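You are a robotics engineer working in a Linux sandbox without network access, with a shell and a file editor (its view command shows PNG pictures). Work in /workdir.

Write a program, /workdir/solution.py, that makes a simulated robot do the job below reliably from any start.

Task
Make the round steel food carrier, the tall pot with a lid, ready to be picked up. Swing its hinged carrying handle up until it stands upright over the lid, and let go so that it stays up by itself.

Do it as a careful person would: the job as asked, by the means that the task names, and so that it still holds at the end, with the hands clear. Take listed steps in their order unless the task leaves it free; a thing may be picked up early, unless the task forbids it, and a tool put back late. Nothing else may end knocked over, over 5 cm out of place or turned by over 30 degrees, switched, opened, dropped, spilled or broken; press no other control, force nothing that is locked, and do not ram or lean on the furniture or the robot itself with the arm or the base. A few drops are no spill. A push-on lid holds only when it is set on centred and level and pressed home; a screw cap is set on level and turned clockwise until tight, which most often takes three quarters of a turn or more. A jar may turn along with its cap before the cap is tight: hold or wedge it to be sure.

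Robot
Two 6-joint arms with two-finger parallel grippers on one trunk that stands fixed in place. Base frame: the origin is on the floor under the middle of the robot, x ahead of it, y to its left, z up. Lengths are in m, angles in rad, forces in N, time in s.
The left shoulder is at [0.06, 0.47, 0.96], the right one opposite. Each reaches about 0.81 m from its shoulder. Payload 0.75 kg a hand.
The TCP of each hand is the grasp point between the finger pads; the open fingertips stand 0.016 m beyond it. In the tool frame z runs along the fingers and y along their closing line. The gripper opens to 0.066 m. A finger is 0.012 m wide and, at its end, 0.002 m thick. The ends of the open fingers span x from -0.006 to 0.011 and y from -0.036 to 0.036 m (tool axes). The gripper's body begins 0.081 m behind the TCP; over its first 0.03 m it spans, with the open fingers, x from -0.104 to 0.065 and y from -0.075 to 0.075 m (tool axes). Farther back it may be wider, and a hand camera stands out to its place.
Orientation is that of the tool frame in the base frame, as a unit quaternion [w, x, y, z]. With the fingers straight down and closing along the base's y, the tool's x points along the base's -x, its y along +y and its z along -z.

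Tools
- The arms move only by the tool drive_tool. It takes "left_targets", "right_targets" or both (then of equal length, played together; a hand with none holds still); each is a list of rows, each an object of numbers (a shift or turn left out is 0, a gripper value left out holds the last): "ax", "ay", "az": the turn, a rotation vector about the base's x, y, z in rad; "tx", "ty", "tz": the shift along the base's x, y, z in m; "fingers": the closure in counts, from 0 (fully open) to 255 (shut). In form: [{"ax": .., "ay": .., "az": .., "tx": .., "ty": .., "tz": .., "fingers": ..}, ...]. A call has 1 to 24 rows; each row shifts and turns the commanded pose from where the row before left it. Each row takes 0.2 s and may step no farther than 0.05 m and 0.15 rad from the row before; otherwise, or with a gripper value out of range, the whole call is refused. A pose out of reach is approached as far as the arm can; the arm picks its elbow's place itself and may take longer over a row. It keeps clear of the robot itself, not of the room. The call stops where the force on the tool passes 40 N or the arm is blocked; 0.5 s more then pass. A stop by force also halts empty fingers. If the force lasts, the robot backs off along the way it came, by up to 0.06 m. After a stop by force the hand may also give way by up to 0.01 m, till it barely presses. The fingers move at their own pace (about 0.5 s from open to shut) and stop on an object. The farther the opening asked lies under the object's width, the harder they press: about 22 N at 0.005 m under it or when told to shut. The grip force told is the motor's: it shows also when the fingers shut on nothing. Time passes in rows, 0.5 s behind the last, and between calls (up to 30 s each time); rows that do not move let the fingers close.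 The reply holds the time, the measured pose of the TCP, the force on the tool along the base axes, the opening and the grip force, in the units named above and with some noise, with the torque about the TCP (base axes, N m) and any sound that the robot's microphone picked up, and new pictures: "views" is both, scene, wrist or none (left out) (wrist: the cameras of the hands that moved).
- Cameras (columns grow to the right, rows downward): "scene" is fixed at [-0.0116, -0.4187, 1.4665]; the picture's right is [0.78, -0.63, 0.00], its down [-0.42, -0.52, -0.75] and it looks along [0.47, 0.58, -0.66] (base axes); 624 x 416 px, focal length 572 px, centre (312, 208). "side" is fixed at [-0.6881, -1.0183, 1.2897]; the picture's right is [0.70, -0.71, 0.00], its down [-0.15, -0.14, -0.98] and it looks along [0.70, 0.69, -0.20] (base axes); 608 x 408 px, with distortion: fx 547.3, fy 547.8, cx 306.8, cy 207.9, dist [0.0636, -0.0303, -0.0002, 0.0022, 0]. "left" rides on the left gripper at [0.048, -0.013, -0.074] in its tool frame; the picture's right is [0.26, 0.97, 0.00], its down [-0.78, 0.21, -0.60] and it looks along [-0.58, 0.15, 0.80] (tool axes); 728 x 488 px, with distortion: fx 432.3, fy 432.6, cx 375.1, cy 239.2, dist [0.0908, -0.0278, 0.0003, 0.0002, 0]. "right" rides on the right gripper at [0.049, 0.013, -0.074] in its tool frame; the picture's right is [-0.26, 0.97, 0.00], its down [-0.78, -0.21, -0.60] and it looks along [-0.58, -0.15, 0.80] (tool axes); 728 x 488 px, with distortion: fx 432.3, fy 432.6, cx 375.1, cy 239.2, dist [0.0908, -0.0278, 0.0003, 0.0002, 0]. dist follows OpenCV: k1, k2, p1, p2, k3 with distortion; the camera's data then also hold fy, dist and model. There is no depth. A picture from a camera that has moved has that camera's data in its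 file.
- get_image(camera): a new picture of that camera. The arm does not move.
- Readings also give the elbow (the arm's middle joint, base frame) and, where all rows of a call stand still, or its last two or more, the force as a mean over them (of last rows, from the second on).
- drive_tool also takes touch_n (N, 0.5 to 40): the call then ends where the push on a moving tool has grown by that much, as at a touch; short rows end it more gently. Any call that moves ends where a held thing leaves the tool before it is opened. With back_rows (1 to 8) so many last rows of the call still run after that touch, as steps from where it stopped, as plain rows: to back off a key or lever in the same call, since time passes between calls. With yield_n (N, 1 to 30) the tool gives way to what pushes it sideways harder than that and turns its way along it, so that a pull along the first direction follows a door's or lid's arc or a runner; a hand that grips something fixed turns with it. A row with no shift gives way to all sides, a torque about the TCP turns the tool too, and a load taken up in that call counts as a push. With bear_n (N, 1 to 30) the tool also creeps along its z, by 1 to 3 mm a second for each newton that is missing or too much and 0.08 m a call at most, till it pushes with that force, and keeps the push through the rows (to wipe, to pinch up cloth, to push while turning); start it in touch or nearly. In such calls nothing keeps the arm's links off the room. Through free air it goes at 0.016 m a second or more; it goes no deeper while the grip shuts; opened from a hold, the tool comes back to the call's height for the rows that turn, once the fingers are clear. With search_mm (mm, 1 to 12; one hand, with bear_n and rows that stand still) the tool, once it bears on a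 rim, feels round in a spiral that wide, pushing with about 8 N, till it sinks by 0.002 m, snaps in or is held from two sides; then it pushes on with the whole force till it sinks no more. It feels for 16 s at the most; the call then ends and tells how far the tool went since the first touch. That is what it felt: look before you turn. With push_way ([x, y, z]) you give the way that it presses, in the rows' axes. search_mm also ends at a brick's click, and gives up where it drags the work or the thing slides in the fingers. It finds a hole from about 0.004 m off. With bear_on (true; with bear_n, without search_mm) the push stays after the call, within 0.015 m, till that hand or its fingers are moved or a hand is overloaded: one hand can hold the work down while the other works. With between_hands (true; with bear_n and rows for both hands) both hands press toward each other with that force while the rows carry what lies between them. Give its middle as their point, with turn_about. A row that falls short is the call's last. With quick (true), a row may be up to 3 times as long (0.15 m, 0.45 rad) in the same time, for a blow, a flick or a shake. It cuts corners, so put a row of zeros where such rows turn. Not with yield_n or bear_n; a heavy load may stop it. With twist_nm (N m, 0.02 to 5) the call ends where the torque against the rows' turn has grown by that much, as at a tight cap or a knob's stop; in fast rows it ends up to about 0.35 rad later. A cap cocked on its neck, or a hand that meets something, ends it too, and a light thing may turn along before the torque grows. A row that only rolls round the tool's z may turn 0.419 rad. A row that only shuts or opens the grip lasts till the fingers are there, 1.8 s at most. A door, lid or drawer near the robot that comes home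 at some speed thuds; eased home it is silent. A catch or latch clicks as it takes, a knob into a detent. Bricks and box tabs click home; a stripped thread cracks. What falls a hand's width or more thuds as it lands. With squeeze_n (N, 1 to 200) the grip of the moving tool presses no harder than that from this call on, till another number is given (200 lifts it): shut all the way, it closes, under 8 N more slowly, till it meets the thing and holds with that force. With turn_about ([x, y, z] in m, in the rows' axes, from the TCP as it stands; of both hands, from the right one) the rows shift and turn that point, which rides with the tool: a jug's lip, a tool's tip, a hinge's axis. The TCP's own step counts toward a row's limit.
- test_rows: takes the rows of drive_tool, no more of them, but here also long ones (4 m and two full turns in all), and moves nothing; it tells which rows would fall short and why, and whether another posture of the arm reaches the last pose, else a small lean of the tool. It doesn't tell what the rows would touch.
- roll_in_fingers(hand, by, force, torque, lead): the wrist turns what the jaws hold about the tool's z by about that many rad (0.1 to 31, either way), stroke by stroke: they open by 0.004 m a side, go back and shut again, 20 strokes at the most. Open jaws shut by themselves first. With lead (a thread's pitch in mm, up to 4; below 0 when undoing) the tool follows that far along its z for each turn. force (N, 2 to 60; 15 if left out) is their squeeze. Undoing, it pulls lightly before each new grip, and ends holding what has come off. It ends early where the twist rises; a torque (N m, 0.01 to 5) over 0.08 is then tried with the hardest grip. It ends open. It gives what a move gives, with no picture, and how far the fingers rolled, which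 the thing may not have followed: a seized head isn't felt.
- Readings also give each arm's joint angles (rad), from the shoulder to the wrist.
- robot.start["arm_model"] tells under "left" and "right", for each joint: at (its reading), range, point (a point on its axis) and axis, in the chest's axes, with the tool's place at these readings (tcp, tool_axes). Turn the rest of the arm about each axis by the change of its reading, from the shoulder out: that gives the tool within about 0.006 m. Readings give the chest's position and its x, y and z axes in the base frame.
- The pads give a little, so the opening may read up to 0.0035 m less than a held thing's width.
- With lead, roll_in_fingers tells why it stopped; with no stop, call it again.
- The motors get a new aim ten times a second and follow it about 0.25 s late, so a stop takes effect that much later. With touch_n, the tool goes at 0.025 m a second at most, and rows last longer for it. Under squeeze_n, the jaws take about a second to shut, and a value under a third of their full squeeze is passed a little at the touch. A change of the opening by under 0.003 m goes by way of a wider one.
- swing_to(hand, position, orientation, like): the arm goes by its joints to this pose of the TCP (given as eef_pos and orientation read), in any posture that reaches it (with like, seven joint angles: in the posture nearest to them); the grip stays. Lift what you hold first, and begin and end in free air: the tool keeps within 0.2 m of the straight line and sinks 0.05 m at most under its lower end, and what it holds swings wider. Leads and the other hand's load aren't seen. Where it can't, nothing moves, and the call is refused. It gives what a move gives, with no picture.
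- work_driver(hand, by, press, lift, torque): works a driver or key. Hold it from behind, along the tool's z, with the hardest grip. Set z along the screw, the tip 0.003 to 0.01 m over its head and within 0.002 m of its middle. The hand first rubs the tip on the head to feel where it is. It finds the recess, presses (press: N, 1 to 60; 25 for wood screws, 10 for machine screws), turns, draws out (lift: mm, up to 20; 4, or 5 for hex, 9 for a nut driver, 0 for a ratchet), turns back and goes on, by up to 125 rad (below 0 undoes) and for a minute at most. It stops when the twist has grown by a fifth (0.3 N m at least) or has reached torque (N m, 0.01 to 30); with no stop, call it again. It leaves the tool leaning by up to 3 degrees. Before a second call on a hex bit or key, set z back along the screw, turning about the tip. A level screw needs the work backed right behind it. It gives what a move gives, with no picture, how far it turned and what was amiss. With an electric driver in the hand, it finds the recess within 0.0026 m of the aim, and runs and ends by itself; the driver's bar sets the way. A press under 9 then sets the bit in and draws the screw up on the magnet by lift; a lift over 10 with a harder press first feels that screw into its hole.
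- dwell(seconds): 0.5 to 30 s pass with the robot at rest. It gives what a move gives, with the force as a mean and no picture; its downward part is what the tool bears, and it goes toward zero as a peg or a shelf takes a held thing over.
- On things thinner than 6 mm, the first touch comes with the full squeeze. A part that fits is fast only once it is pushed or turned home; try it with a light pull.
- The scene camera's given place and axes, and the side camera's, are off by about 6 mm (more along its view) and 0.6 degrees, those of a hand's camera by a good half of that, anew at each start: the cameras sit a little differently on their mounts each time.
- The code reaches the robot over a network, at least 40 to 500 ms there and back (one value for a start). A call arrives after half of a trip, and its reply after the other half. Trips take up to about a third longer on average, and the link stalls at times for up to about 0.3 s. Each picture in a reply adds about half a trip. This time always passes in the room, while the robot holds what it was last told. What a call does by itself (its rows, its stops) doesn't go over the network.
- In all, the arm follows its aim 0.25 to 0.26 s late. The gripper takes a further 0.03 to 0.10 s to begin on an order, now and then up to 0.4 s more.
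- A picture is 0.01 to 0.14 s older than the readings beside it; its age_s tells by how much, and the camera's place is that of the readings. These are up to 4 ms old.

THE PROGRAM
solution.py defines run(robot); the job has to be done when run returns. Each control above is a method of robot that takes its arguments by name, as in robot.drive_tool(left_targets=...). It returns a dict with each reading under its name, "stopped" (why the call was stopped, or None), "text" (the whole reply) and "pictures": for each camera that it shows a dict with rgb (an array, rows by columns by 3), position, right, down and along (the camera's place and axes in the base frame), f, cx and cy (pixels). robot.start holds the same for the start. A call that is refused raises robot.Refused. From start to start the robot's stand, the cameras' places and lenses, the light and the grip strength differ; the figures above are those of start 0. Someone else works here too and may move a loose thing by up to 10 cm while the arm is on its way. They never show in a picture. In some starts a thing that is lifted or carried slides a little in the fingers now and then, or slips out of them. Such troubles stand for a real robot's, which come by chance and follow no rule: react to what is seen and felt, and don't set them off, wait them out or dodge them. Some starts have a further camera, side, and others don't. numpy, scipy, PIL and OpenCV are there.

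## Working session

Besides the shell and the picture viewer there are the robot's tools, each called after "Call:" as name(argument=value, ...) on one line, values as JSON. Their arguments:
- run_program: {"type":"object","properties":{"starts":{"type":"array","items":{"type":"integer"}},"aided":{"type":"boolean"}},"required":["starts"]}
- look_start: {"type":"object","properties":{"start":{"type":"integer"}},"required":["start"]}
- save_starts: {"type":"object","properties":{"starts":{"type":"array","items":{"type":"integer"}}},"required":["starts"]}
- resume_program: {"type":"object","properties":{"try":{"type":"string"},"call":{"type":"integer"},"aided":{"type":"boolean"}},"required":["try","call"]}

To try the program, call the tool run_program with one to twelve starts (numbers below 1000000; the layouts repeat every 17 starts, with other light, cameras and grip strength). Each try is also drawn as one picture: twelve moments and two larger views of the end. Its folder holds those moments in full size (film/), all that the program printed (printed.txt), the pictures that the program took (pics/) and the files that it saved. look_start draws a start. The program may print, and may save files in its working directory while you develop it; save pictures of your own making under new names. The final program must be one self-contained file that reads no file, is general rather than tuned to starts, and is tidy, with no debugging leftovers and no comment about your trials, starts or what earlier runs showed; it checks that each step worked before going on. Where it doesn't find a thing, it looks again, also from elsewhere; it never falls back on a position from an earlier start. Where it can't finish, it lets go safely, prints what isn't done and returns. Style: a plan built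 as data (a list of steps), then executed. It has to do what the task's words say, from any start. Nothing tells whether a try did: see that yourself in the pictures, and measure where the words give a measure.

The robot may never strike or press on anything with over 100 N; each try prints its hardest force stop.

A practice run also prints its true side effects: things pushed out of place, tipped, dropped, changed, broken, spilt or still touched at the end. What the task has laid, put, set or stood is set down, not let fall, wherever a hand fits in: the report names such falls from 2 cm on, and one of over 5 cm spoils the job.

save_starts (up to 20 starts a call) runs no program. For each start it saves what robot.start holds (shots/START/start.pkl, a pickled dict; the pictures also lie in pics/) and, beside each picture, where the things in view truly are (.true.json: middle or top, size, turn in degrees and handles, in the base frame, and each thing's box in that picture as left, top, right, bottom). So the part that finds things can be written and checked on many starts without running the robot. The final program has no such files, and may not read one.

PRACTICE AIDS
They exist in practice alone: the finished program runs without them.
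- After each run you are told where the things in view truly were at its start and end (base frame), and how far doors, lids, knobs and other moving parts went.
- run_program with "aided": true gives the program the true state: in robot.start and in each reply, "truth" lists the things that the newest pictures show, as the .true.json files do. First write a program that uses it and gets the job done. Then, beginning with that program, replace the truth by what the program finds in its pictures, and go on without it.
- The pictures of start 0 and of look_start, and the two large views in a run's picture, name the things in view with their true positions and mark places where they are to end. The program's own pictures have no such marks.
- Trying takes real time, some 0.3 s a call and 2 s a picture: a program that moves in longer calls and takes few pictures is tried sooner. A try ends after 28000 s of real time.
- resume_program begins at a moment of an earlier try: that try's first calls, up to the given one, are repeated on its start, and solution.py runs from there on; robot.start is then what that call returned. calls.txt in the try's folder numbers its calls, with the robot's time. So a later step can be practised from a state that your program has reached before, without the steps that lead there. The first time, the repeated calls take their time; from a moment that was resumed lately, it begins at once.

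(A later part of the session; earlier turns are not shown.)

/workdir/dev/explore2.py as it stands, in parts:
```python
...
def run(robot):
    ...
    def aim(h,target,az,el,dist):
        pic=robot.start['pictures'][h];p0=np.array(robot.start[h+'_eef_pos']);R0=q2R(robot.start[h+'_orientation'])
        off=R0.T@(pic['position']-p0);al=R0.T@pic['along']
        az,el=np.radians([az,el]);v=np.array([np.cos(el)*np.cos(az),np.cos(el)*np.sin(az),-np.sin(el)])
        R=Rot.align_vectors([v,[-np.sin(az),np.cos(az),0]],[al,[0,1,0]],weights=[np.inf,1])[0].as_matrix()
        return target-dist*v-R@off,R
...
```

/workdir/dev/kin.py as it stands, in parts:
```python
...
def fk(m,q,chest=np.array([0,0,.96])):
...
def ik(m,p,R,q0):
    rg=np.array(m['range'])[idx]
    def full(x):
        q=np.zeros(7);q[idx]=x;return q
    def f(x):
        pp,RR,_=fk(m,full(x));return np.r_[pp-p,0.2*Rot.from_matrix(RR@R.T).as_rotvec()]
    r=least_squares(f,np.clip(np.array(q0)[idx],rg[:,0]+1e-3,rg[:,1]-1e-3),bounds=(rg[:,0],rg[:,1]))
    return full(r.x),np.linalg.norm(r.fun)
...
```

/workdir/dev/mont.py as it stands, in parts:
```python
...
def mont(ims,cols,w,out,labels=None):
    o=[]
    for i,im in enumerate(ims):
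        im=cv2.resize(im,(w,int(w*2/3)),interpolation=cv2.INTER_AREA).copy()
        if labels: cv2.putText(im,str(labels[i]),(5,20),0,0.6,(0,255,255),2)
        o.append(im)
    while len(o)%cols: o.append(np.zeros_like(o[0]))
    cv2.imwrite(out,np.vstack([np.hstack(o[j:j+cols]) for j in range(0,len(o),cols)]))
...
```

View /workdir/view/m.jpg

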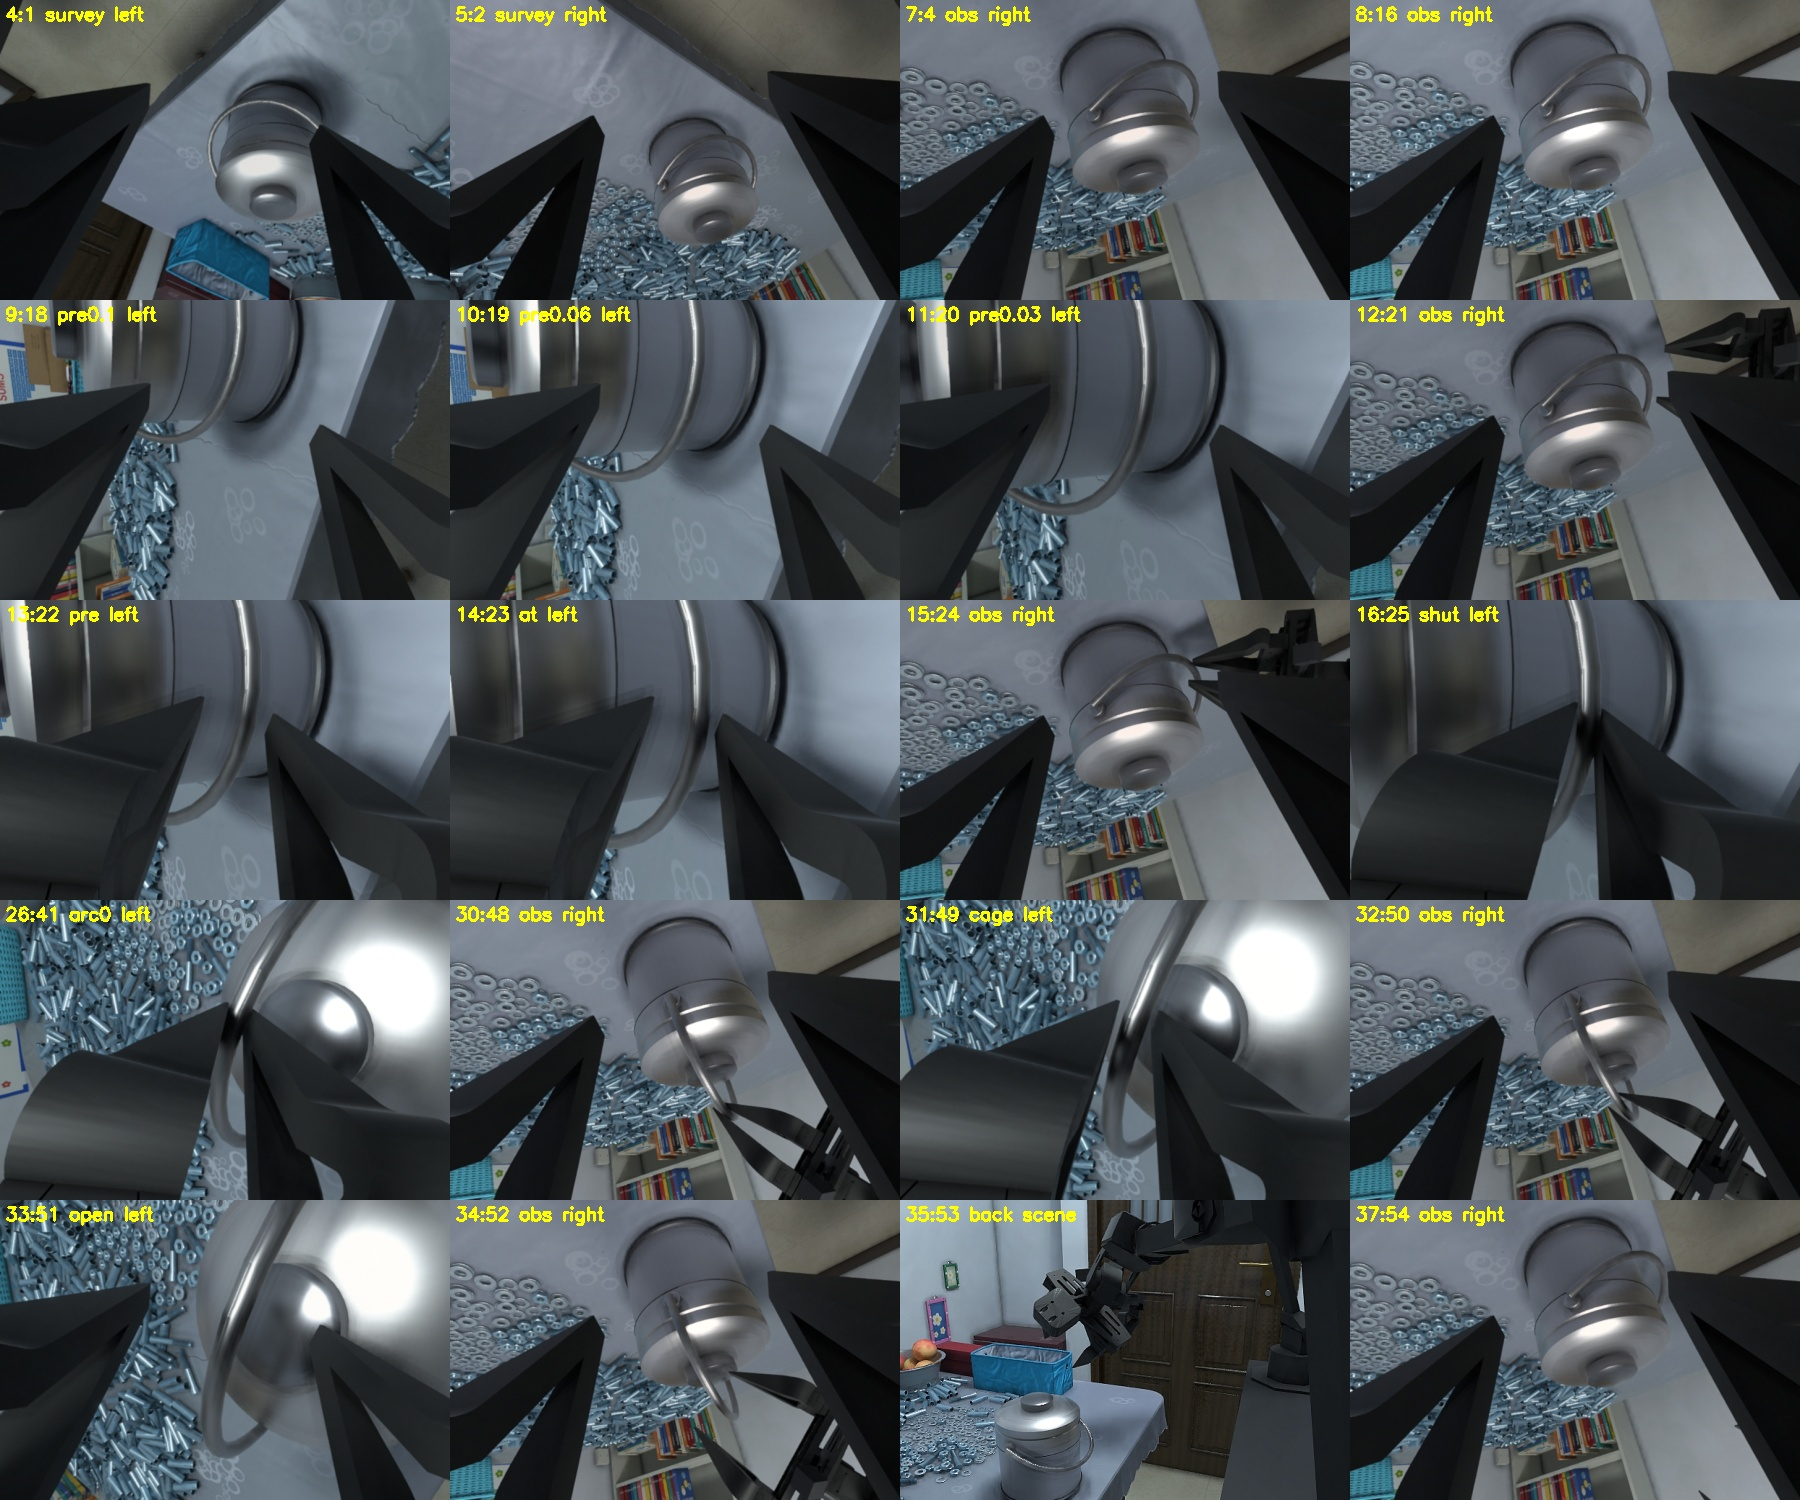

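```bash
cd /workdir/dev; cat > fric2.py <<'E'
from kin import *
import glob,sys
np.set_printoptions(precision=1,suppress=True,linewidth=170)
def jac(m,q):
    p,R,_=fk(m,q);J=[]
    for j in idx:
        d=q.copy();d[j]+=1e-5;p2,R2,_=fk(m,d);J.append(np.r_[p2-p,Rot.from_matrix(R2@R.T).as_rotvec()]/1e-5)
    return np.array(J).T
for run in sys.argv[1:]:
    L=pickle.load(open(f'/workdir/runs/{run}/log.pkl','rb'));S=L[0][2];prev={h:np.array(S[h+'_joint angles']) for h in ('left','right')}
    D=[];E=[];T=[]
    for tag,h,r,cmd in L[1:]:
        if h+'_eef_pos' not in r: continue
        m=S['arm_model'][h];q=np.array(r[h+'_joint angles'])
        p,R,_=fk(m,q);pm=np.array(r[h+'_eef_pos']);o=r[h+'_orientation'];Rm=Rot.from_quat(o[1:]+o[:1]).as_matrix()
        qc,e=ik(m,cmd[h][0]+p-pm,cmd[h][1]@Rm.T@R,q)
        if tag=='free' or tag.startswith('pre'):
            D.append((q-prev[h])[idx]);E.append((qc-q)[idx]*1000);T.append(-jac(m,q).T@np.r_[r[h+'_force'],r[h+'_torque']]);hh=h
        prev[h]=q
    D,E,T=map(np.array,(D,E,T));print(run,hh)
    o=[]
    for j in range(6):
        a=E[D[:,j]>.02,j];b=E[D[:,j]<-.02,j];k=np.polyfit(T[:,j],E[:,j],1)
        print(f'   j{j} + {a.mean():6.1f}({a.std():4.1f}) - {b.mean():6.1f}({b.std():4.1f}) half {(a.mean()-b.mean())/2:5.1f} mid {(a.mean()+b.mean())/2:5.1f} | e=k*tau+c k {k[0]:6.1f} c {k[1]:6.1f} res {np.std(np.polyval(k,T[:,j])-E[:,j]):4.1f} tau+ {T[D[:,j]>.02,j].mean():.2f} tau- {T[D[:,j]<-.02,j].mean():.2f}')
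E
python3 fric2.py 005_start{0,1,5,7,9,13}
```

```text
005_start0 right
   j0 +    3.2( 2.3) -   -3.4( 2.7) half   3.3 mid  -0.1 | e=k*tau+c k   -1.2 c   -0.9 res  4.0 tau+ -0.76 tau- 0.75
   j1 +   -1.5( 2.5) -  -35.1( 2.0) half  16.8 mid -18.3 | e=k*tau+c k    4.5 c  -13.7 res 14.8 tau+ 0.41 tau- -0.13
   j2 +    4.1( 4.9) -  -15.9( 3.3) half  10.0 mid  -5.9 | e=k*tau+c k    2.7 c   -6.2 res  3.3 tau+ 3.74 tau- -3.34
   j3 +    3.6( 4.4) -   -7.7( 6.8) half   5.6 mid  -2.1 | e=k*tau+c k   -8.2 c   -5.9 res  5.6 tau+ -0.56 tau- 0.05
   j4 +    5.7( 5.9) -   -5.4( 3.4) half   5.6 mid   0.2 | e=k*tau+c k   -1.0 c   -0.1 res  7.3 tau+ -0.06 tau- 0.08
   j5 +    2.6( 4.1) -   -8.8( 4.2) half   5.7 mid  -3.1 | e=k*tau+c k -101.1 c   -6.0 res  4.2 tau+ -0.06 tau- 0.03
005_start1 left
   j0 +    4.9( 2.4) -   -3.1( 3.2) half   4.0 mid   0.9 | e=k*tau+c k   -0.2 c    0.3 res  4.8 tau+ 0.42 tau- 0.22
   j1 +    0.1( 2.2) -  -32.6( 4.2) half  16.4 mid -16.2 | e=k*tau+c k    0.4 c   -8.9 res 14.7 tau+ 0.24 tau- 0.10
   j2 +    3.3( 6.3) -  -21.1( 4.1) half  12.2 mid  -8.9 | e=k*tau+c k    2.5 c   -8.3 res  5.7 tau+ 4.25 tau- -4.14
   j3 +    2.0( 4.0) -  -10.5( 6.7) half   6.3 mid  -4.2 | e=k*tau+c k   -3.7 c   -6.5 res  8.2 tau+ -0.10 tau- -0.34
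   j4 +    4.2( 4.7) -   -3.1( 3.6) half   3.6 mid   0.5 | e=k*tau+c k   -0.9 c    0.6 res  5.7 tau+ -0.54 tau- 2.89
   j5 +    4.6( 6.2) -   -3.6( 7.6) half   4.1 mid   0.5 | e=k*tau+c k   -4.6 c   -0.5 res  7.8 tau+ -0.02 tau- 0.01
005_start5 right
   j0 +    2.4( 1.6) -   -3.7( 2.1) half   3.0 mid  -0.7 | e=k*tau+c k   -1.2 c   -1.1 res  2.8 tau+ -0.94 tau- 0.70
   j1 +   -0.8( 1.7) -  -39.5( 3.2) half  19.4 mid -20.2 | e=k*tau+c k    5.0 c  -14.3 res 16.6 tau+ 0.49 tau- -0.40
   j2 +    5.8( 5.1) -  -17.8( 4.9) half  11.8 mid  -6.0 | e=k*tau+c k    3.4 c   -6.3 res  3.2 tau+ 3.57 tau- -3.39
   j3 +    2.6( 5.2) -  -12.4( 3.6) half   7.5 mid  -4.9 | e=k*tau+c k   -6.3 c   -8.5 res  7.2 tau+ -0.48 tau- 0.06
   j4 +    6.3( 8.5) -   -8.1( 3.8) half   7.2 mid  -0.9 | e=k*tau+c k   -1.8 c    0.7 res  8.2 tau+ -0.33 tau- 0.58
   j5 +    5.8( 5.1) -   -7.3( 2.9) half   6.5 mid  -0.8 | e=k*tau+c k  -47.9 c   -1.8 res  6.2 tau+ -0.04 tau- 0.02
005_start7 left
   j0 +    3.9( 1.6) -   -4.8( 1.6) half   4.4 mid  -0.4 | e=k*tau+c k    0.8 c   -1.2 res  4.2 tau+ 0.23 tau- 0.03
   j1 +    1.2( 1.6) -  -37.3( 1.1) half  19.3 mid -18.0 | e=k*tau+c k    2.3 c  -11.3 res 16.4 tau+ 0.51 tau- -0.07
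   j2 +    3.9( 1.4) -  -18.6( 1.7) half  11.2 mid  -7.3 | e=k*tau+c k    2.3 c   -7.5 res  4.2 tau+ 4.73 tau- -4.06
   j3 +    4.3( 4.1) -  -10.4( 6.4) half   7.4 mid  -3.1 | e=k*tau+c k    0.7 c   -4.8 res  8.5 tau+ -0.13 tau- -0.30
   j4 +    5.6( 2.5) -   -4.6( 2.3) half   5.1 mid   0.5 | e=k*tau+c k   -1.3 c    2.0 res  4.7 tau+ -0.37 tau- 2.74
   j5 +    4.9( 4.5) -   -8.1( 3.8) half   6.5 mid  -1.6 | e=k*tau+c k  -11.0 c   -1.4 res  7.9 tau+ -0.06 tau- 0.02
005_start9 right
   j0 +    3.8( 3.3) -   -6.7( 1.7) half   5.2 mid  -1.4 | e=k*tau+c k   -2.5 c   -2.3 res  4.5 tau+ -0.72 tau- 0.90
   j1 +    2.8( 4.3) -  -32.0( 4.5) half  17.4 mid -14.6 | e=k*tau+c k    3.4 c   -9.9 res 15.4 tau+ 0.28 tau- -0.21
   j2 +    3.4( 5.0) -  -17.7( 5.9) half  10.5 mid  -7.2 | e=k*tau+c k    2.7 c   -8.1 res  4.4 tau+ 3.96 tau- -3.44
   j3 +    6.7( 2.0) -   -9.5( 4.7) half   8.1 mid  -1.4 | e=k*tau+c k   -6.7 c   -5.4 res  7.0 tau+ -0.61 tau- 0.09
   j4 +    7.5( 4.2) -   -6.8( 4.9) half   7.1 mid   0.4 | e=k*tau+c k   -0.1 c    0.2 res  8.2 tau+ 0.02 tau- 0.54
   j5 +    2.6( 4.2) -  -10.2( 2.0) half   6.4 mid  -3.8 | e=k*tau+c k -118.6 c   -4.6 res  3.2 tau+ -0.06 tau- 0.04
005_start13 right
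   j0 +    6.5( 4.6) -   -5.3( 1.9) half   5.9 mid   0.6 | e=k*tau+c k   -2.2 c   -1.7 res  4.8 tau+ -0.72 tau- 0.11
   j1 +   -4.5( 1.6) -  -41.3( 3.4) half  18.4 mid -22.9 | e=k*tau+c k    6.0 c  -16.7 res 15.1 tau+ 0.64 tau- -0.66
   j2 +    5.3( 5.4) -  -14.3( 2.8) half   9.8 mid  -4.5 | e=k*tau+c k    2.7 c   -5.0 res  4.7 tau+ 3.46 tau- -3.23
   j3 +    4.7( 2.0) -  -11.4( 6.5) half   8.0 mid  -3.3 | e=k*tau+c k  -10.5 c   -7.9 res  6.9 tau+ -0.56 tau- 0.02
   j4 +    4.5( 5.1) -   -4.0( 1.8) half   4.2 mid   0.2 | e=k*tau+c k   -0.7 c    1.8 res  5.5 tau+ -0.10 tau- 1.16
   j5 +    9.8( 6.2) -   -6.4( 5.2) half   8.1 mid   1.7 | e=k*tau+c k  -48.7 c   -1.1 res  9.3 tau+ -0.04 tau- -0.00
```

```bash
cd /workdir/dev; cat > data.py <<'E'
import pickle,glob,numpy as np
def items(runs):
    out=[]
    for run in runs:
        L=pickle.load(open(f'/workdir/runs/{run}/log.pkl','rb'));T={};last=L[0][2]
        for i,(tag,h,r,*_) in enumerate(L):
            t=r.get('truth');t=t.get('things',t) if isinstance(t,dict) else t
            T.update({x['name']:x for x in (t or []) if 'carrier' in x['name']})
            if 'left_eef_pos' in r: last=r
            for c,p in (r.get('pictures') or {}).items():
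                H=T['food carrier handle']
                out.append(dict(run=run,i=i,tag=tag,cam=c,pic=p,read=last,pivot=np.array(H['pivot']),yaw=np.arctan2(H['axis'][0],-H['axis'][1]),th=np.radians(H['now'])))
    return out
RUNS=[f'005_start{k}' for k in (0,1,5,7,9,13)]
E
python3 -c "
from data import *
import cv2
I=items(['005_start5','005_start1'])
o=[x for x in I if x['tag']=='obs']
a=o[0]['pic']['rgb'][::-1,::-1,::-1];b=o[-1]['pic']['rgb'][::-1,::-1,::-1]
cv2.imwrite('../view/z.png',np.hstack([cv2.resize(x[80:470,200:520],None,fx=2.8,fy=2.8,interpolation=cv2.INTER_CUBIC) for x in (a,b)]))
"
```

```text
(no output)
```

View /workdir/view/z.png

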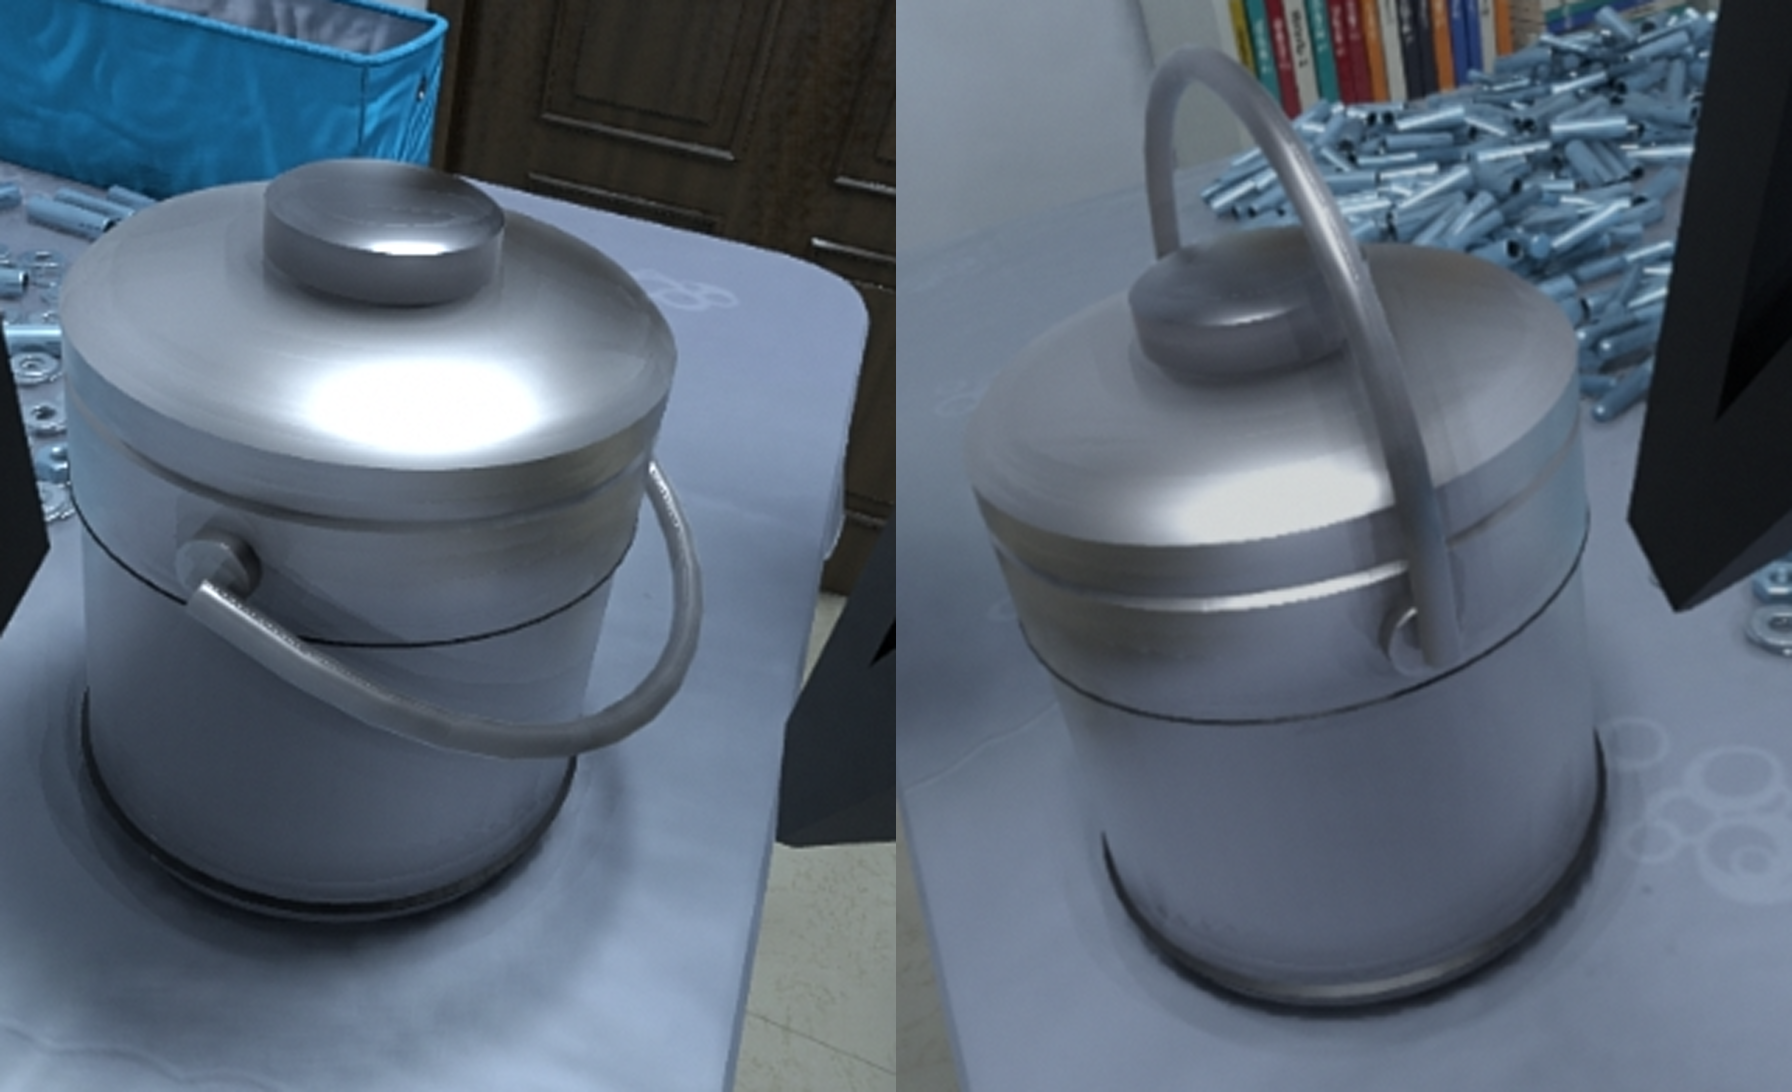

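```bash
cd /workdir/dev; cat > vis.py <<'E'
import cv2
import numpy as np
from scipy.spatial.transform import Rotation as Rot

D=dict(wall=.0735,band=.075,lid=.076,knob=.027,foot_z=.006,seam_r=.0745,seam_z=.104,joint_r=.0755,joint_z=.136,rim_z=.147,knob_lo=.162,knob_z=.1745,top=.178,pivot=.119,span=.087,rise=.1,wire=.004,power=1.)
STEP,DARKER,LINE,GROOVE=0,1,2,3
UP=np.array([0,0,1.])
def unit(v): return v/np.maximum(np.linalg.norm(v,axis=-1,keepdims=True),1e-12)
def turn(w): return Rot.from_rotvec(w).as_matrix()

class View:
    def __init__(s,pic):
        s.pos=np.array(pic['position'],float)
        s.R=Rot.from_matrix(np.c_[pic['right'],pic['down'],pic['along']]).as_matrix()
        s.f=np.array([pic['f'],pic.get('fy',pic['f'])]);s.c=np.array([pic['cx'],pic['cy']])-.5
        rgb=np.ascontiguousarray(pic['rgb'])
        if pic.get('dist') is not None:
            K=np.array([[s.f[0],0,s.c[0]],[0,s.f[1],s.c[1]],[0,0,1]])
            mx,my=cv2.initUndistortRectifyMap(K,np.array(pic['dist'],float),None,K,rgb.shape[1::-1],cv2.CV_32FC1)
            rgb=cv2.remap(rgb,mx,my,cv2.INTER_LINEAR,borderMode=cv2.BORDER_REPLICATE)
            inside=(mx>1)&(my>1)&(mx<rgb.shape[1]-2)&(my<rgb.shape[0]-2)
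        else: inside=np.ones(rgb.shape[:2],bool)
        s.rgb=rgb
        gray=rgb.mean(2).astype(np.float32);level=np.percentile(gray,70)
        s.img=cv2.GaussianBlur(np.log(rgb.astype(np.float32)+.15*level),(0,0),.8)
        dark=(cv2.GaussianBlur(gray,(0,0),1.5)<.33*level).astype(np.uint8)
        s.dark=cv2.morphologyEx(dark,cv2.MORPH_OPEN,cv2.getStructuringElement(cv2.MORPH_ELLIPSE,(15,15)))
        s.free=cv2.erode((inside&(s.dark==0)).astype(np.uint8),np.ones((9,9),np.uint8),borderValue=0)>0
    def project(s,P):
        Q=(P-s.pos)@s.R;z=np.maximum(Q[...,2:],1e-3)
        return Q[...,:2]/z*s.f+s.c
    def sees(s,uv):
        h,w=s.free.shape;i=np.clip(np.round(uv),0,[w-1,h-1]).astype(int)
        return s.free[i[...,1],i[...,0]]
    def normals(s,P,T):
        uv=s.project(P);t=unit(s.project(P+1e-4*T)-uv)
        return uv,np.stack([-t[...,1],t[...,0]],-1)
    def edges(s,uv,n,kind,reach,width=1.):
        o=np.arange(-reach-4,reach+5,dtype=np.float32);t=np.stack([n[:,1],-n[:,0]],-1)
        g=(uv[:,None,None]+o[None,:,None,None]*n[:,None,None]+np.array([-4,-2,0,2,4])[:,None]*t[:,None,None]).astype(np.float32)
        v=cv2.remap(s.img,g.reshape(len(uv),-1,2),None,cv2.INTER_LINEAR,borderMode=cv2.BORDER_REPLICATE).reshape(len(uv),len(o),5,3)
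        d=(v[:,4:-2]-v[:,2:-4])/2
        mean=d.mean(2);spread=np.sqrt(((d-mean[:,:,None])**2).mean((2,3)))
        g=v.mean((2,3));mid=g[:,3:-3];a=g[:,:-6]-mid;b=g[:,6:]-mid
        line=np.maximum(np.minimum(a,b),0)/2+.1*np.maximum(a+b,0)*(np.minimum(a,b)>0)
        r=np.choose(kind[:,None],[np.sqrt((mean**2).mean(2)),np.maximum(-mean.mean(2),0),line,np.maximum(mean.mean(2),0)])
        lo,c,hi=r[:,:-2],r[:,1:-1],r[:,2:]
        peak=(c>lo)&(c>=hi)
        off=o[4:-4]+np.where(peak,.5*(lo-hi)/np.minimum(lo-2*c+hi,-1e-9),0)
        return off,peak*c**2/(c**2+.015**2+(1.5*spread[:,1:-1])**2)

def bail(th,t,D=D):
    u=np.array([-np.sin(th),0,np.cos(th)]);y=np.array([0,1.,0]);t=np.asarray(t)[...,None]
    return D['pivot']*UP+D['span']*np.sin(t)*y+D['rise']*np.cos(t)**D['power']*u,unit(D['span']*np.cos(t)*y-D['rise']*D['power']*np.cos(t)**(D['power']-1)*np.sin(t)*u)
def ring(r,z,a): return np.c_[r*np.cos(a),r*np.sin(a),z+0*a],np.c_[-np.sin(a),np.cos(a),0*a]
def outline(eye,th,D=D,n=1):
    az=np.arctan2(eye[1],eye[0]);d=np.hypot(eye[0],eye[1]);parts=[]
    def near(r,k,m=.08): return az+np.linspace(-1,1,int(k*n))*(np.arccos(min(r/d,1))-m)
    for r,z,kind,k in ((D['wall'],D['foot_z'],DARKER,50),(D['seam_r'],D['seam_z'],LINE,50),(D['knob'],D['knob_lo'],STEP,14)):
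        parts.append((*ring(r,z,near(r,k)),kind))
    for r,z,k in ((D['lid'],D['rim_z'],100),(D['knob'],D['knob_z'],36)):
        parts.append((*ring(r,z,az+np.arange(int(k*n))*2*np.pi/int(k*n)),STEP))
    for r,z0,z1,k in ((D['wall'],.015,.098,14),(D['band'],.108,.133,5),(D['knob'],D['knob_lo']+.003,D['knob_z']-.002,2)):
        for sg in (1,-1):
            z=np.linspace(z0,z1,max(1,int(k*n)));P,_=ring(r,z,az+sg*np.arccos(min(r/d,1))+0*z);parts.append((P,0*P+UP,STEP))
    body=len(parts)
    if th is not None:
        C,T=bail(th,np.linspace(-1.5,1.5,int(70*n)),D);side=unit(np.cross(T,C-eye))
        parts+=[(C+sg*D['wire']*side,T,STEP) for sg in (1,-1)]
    P,T=(np.vstack([p[i] for p in parts]) for i in (0,1))
    kind=np.concatenate([np.full(len(p[0]),p[2]) for p in parts]);grp=np.concatenate([np.full(len(p[0]),i) for i,p in enumerate(parts)])
    return P,T,kind,grp,grp>=body
def visible(P,eye,th,wire,D=D):
    ray=unit(eye-P);S=P[:,None]+np.linspace(.002,.2,45)[:,None]*ray[:,None]
    R=np.interp(S[...,2],[0,D['rim_z'],D['rim_z']+.007,D['rim_z']+.012,D['knob_lo'],D['knob_z'],D['top']],[D['wall']-.001,D['wall']-.001,.061,.043,D['knob']-.001,D['knob']-.001,0],right=0)
    ok=~(np.hypot(S[...,0],S[...,1])<R).any(1)
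    if th is not None:
        C,_=bail(th,np.linspace(-1.57,1.57,80),D);v=C[None]-P[:,None];al=(v*ray[:,None]).sum(2)
        ok&=~((al>np.where(wire,.03,0)[:,None])&((v**2).sum(2)-al**2<(1.5*D['wire'])**2)).any(1)
    return ok

class Pose:
    def __init__(s,p,R,th=None): s.p,s.R,s.th=np.array(p,float),R,th;s.body=s.wire=0
    def moved(s,x): return Pose(s.p+x[:3],turn(x[3:6])@s.R,None if s.th is None else s.th+x[6])
    def world(s,P): return (P-D['pivot']*UP)@s.R.T+s.p
    def local(s,P): return (P-s.p)@s.R+D['pivot']*UP

def measure(v,pose,reach,D=D):
    eye=pose.local(v.pos);P,T,kind,grp,wire=outline(eye,pose.th,D)
    W=pose.world(P);uv,n=v.normals(W,T@pose.R.T)
    ok=v.sees(uv)&visible(P,eye,pose.th,wire,D)
    W,uv,n,kind,wire=W[ok],uv[ok],n[ok],kind[ok],wire[ok]
    if len(W)<20: return None
    Q=(W-v.pos)@v.R;nf=n*v.f
    g=(np.c_[nf,-(nf*Q[:,:2]).sum(1)/Q[:,2]]/Q[:,2:])@v.R.T
    spin=np.cross(W-pose.p,g)
    J=np.c_[g,spin-np.outer(~wire*(spin@pose.R[:,2]),pose.R[:,2]),-(spin@pose.R[:,1])*wire]
    return (J,wire,*v.edges(uv,n,kind,reach),ok,uv,n)
def fit(v,start,reaches=(16,8,4),sure=(.03,.07,.15,.3),prior=None):
    pose=start;prior=prior or start
    L=np.zeros((7,7));L[:3,:3]=np.eye(3)/sure[0]**2;z=np.outer(start.R[:,2],start.R[:,2])
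    L[3:6,3:6]=(np.eye(3)-z)/sure[1]**2+z/sure[2]**2;L[6,6]=1/sure[3]**2
    for reach in reaches:
        m=measure(v,pose,reach)
        if m is None: return Pose(start.p,start.R,start.th)
        J,wire,off,st=m[:4]
        x0=np.r_[prior.p-pose.p,Rot.from_matrix(prior.R@pose.R.T).as_rotvec(),0 if pose.th is None else prior.th-pose.th]
        x=np.zeros(7)
        for sg in np.geomspace(reach/2,max(reach/6,.9),8):
            w=st*np.exp(-.5*((off-(J@x)[:,None])/sg)**2);w/=w.sum(1,keepdims=True)+.15
            a=w.sum(1)/(3*sg)**2;b=(w*off).sum(1)/(3*sg)**2
            H=J.T@(a[:,None]*J)+L;x=np.linalg.solve(H,J.T@b+L@x0)
        pose=pose.moved(x)
    hit=(st*np.exp(-.5*((off-(J@x)[:,None])/1.2)**2)).max(1)
    pose.body=hit[~wire].sum()/max((~wire).sum(),60);pose.wire=hit[wire].sum()/max(wire.sum(),40);pose.n=len(hit);pose.cov=np.linalg.inv(H)
    return pose
def draw(v,pose):
    im=v.rgb[:,:,::-1].copy();im[~v.free]=im[~v.free]//2+np.array([0,0,50],np.uint8)
    m=measure(v,pose,3)
    if m:
        J,wire,off,st,ok,uv,n=m;hit=(st*np.exp(-.5*(off/1.2)**2)).max(1)
        for p,h in zip(uv,hit): cv2.circle(im,tuple((p*16).astype(int)),20,(0,255,0) if h>.4 else (0,0,255),-1,cv2.LINE_AA,4)
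    return im

def find_body(v,centre,half,keep=6):
    dist=np.linalg.norm(centre-v.pos);px=max(1.,.003*v.f[0]/dist)
    g=cv2.GaussianBlur(v.img.mean(2),(0,0),max(.45*px,.5));gx,gy=cv2.Sobel(g,cv2.CV_32F,1,0)/8,cv2.Sobel(g,cv2.CV_32F,0,1)/8
    field=np.dstack([gx*gx-gy*gy,2*gx*gy])/(gx*gx+gy*gy+(.012/px**.5)**2)[...,None]*v.free[...,None]
    field=cv2.GaussianBlur(field.astype(np.float32),(0,0),1.2*px)
    C=centre+np.stack(np.meshgrid(*[np.arange(-h,h+1e-6,s) for h,s in zip(half,(.007,.007,.015))]),-1).reshape(-1,3)
    C=C[v.sees(v.project(C))|v.sees(v.project(C-.08*UP))]
    if not len(C): return []
    d=v.pos-centre;eye=np.array([np.hypot(d[0],d[1]),0,d[2]+D['pivot']])
    P,T,_,_,w=outline(eye,None,n=.3);ok=visible(P,eye,None,w);P,T=P[ok]-D['pivot']*UP,T[ok]
    S=[]
    for c in np.array_split(C,len(C)//4000+1):
        e=unit((v.pos-c)*[1,1,0]);B=np.stack([e,np.cross(UP,e),0*e+UP],1)
        uv,n=v.normals(c[:,None]+P@B,T@B)
        f=cv2.remap(field,uv.astype(np.float32),None,cv2.INTER_LINEAR)
        S.append((f[...,0]*(n[...,0]**2-n[...,1]**2)+2*f[...,1]*n[...,0]*n[...,1]).mean(1))
    S=np.concatenate(S);out=[]
    for _ in range(keep):
        i=S.argmax();out.append((C[i],S[i]));S[np.linalg.norm(C-C[i],axis=1)<.02]=-9
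    return out
E
cat > t1.py <<'E'
from vis import *;from data import *;from mont import mont
import time
np.set_printoptions(precision=1,suppress=True,linewidth=170)
I=items(RUNS);ims=[];lab=[];out=[]
for run in RUNS:
    X=[x for x in I if x['run']==run];o=[x for x in X if x['tag']=='obs']
    for x in [y for y in X if y['tag']=='survey' and y['cam']!='scene']+[o[0],o[-1]]:
        t=time.time();v=View(x['pic']);c=find_body(v,x['pivot'],(.1,.1,.045))
        F=[fit(v,Pose(p,np.eye(3)),(16,12,8,4)) for p,s in c];b=max(F,key=lambda f:f.body)
        b=fit(v,Pose(b.p,b.R,x['th']),(12,8,4))
        print(run,x['tag'],x['cam'],[round(float(f.body),2) for f in F],round(b.wire,2),1000*(b.p-x['pivot']),np.degrees(Rot.from_matrix(b.R).as_rotvec()),np.degrees([b.th-x['th']]),round(time.time()-t,1))
        ims.append(draw(v,b));lab.append(run+x['tag'])
mont(ims[4:13],3,640,'../view/m.jpg',lab[4:])
E
python3 t1.py
```

```text
005_start0 survey left [0.46, 0.46, 0.47, 0.35, 0.26, 0.27] 0.51 [-13.5  11.    4.4] [-1.5 -0.1  5. ] [-3.5] 1.0
005_start0 survey right [0.53, 0.53, 0.25, 0.53, 0.37, 0.29] 0.49 [-11.1  -5.6  15.5] [4.4 0.5 0.3] [-5.4] 0.5
005_start0 obs left [0.51, 0.51, 0.35, 0.53, 0.34, 0.3] 0.42 [-8.3 11.   1.8] [-4.7 -1.6 -0.7] [-2.1] 0.6
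005_start0 obs left [0.51, 0.49, 0.37, 0.48, 0.32, 0.24] 0.41 [-8.2 10.5  2.1] [-4.9 -1.4  5. ] [-2.8] 0.5
005_start1 survey left [0.54, 0.54, 0.53, 0.3, 0.34, 0.53] 0.48 [-5.6  1.9 12. ] [-3.8 -3.5  4.5] [-7.6] 0.4
005_start1 survey right [0.44, 0.5, 0.33, 0.35, 0.4, 0.33] 0.4 [-11.7   2.    7.7] [ 4.8 -1.   7.8] [-4.2] 0.5
005_start1 obs right [0.46, 0.44, 0.31, 0.33, 0.32, 0.19] 0.44 [-5.4 -0.7 12.7] [3.8 0.  4.7] [-1.6] 0.5
005_start1 obs right [0.47, 0.47, 0.38, 0.32, 0.47, 0.17] 0.55 [-5.6 -2.  14.5] [ 4.3  0.3 -2.8] [-1.] 0.5
005_start5 survey left [0.49, 0.48, 0.37, 0.5, 0.3, 0.49] 0.47 [-1.7  2.3  9.2] [-7.3  0.8  1.5] [-8.2] 0.5
005_start5 survey right [0.49, 0.35, 0.45, 0.34, 0.22, 0.36] 0.51 [-5.6  4.4 14.5] [ 5.3 -1.3 -8. ] [-5.4] 0.5
005_start5 obs left [0.54, 0.38, 0.38, 0.54, 0.33, 0.22] 0.36 [14.7  2.3 20.8] [-8.1  1.2  1.1] [-1.3] 0.5
005_start5 obs left [0.55, 0.35, 0.54, 0.48, 0.22, 0.33] 0.29 [14.2  2.1 20.8] [-8.1  1.1  0. ] [2.7] 0.4
005_start7 survey left [0.5, 0.34, 0.5, 0.5, 0.33, 0.34] 0.44 [-1.1  9.1  0.4] [-2.3  0.  -5.5] [2.4] 0.4
005_start7 survey right [0.49, 0.45, 0.48, 0.31, 0.42, 0.32] 0.48 [-13.8   3.4   5.1] [ 3.4 -4.   0.2] [-4.4] 0.5
005_start7 obs right [0.45, 0.44, 0.42, 0.34, 0.25, 0.25] 0.41 [-8.1 -0.1  2. ] [ 4.3 -3.8  1.4] [-2.] 0.5
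005_start7 obs right [0.49, 0.48, 0.33, 0.48, 0.37, 0.25] 0.4 [-9.1 -2.4  0.9] [ 1.  -2.8  0.8] [-4.] 0.5
005_start9 survey left [0.47, 0.46, 0.33, 0.33, 0.32, 0.47] 0.52 [-7.9 -3.2 20.3] [-4.5  0.   5. ] [-3.7] 0.5
005_start9 survey right [0.52, 0.3, 0.52, 0.3, 0.26, 0.37] 0.52 [ -9.2 -11.4  -1.3] [1.1 0.7 2.5] [-5.8] 0.5
005_start9 obs left [0.51, 0.5, 0.5, 0.33, 0.32, 0.34] 0.43 [ 1.7  2.6 18.5] [-7.9 -1.4  2.2] [-1.9] 0.5
005_start9 obs left [0.56, 0.56, 0.43, 0.27, 0.46, 0.28] 0.63 [ 3.6  2.9 21.9] [-6.  -0.4  4.1] [-1.] 0.7
005_start13 survey left [0.49, 0.49, 0.49, 0.49, 0.33, 0.28] 0.47 [1.7 3.9 1.3] [-1.7 -5.3  4.2] [-6.1] 0.5
005_start13 survey right [0.45, 0.45, 0.34, 0.35, 0.25, 0.28] 0.5 [ 3.2 -6.9 18.8] [ 3.  -3.7 -8.2] [-4.6] 0.5
005_start13 obs left [0.54, 0.49, 0.54, 0.34, 0.25, 0.33] 0.38 [-1.4  4.8 -8.2] [-2.1 -3.  -3.6] [-1.9] 0.4
005_start13 obs left [0.53, 0.53, 0.31, 0.53, 0.34, 0.26] 0.57 [-4.9  5.1 -6.1] [-0.6 -2.7 -0.4] [-1.6] 0.4
```

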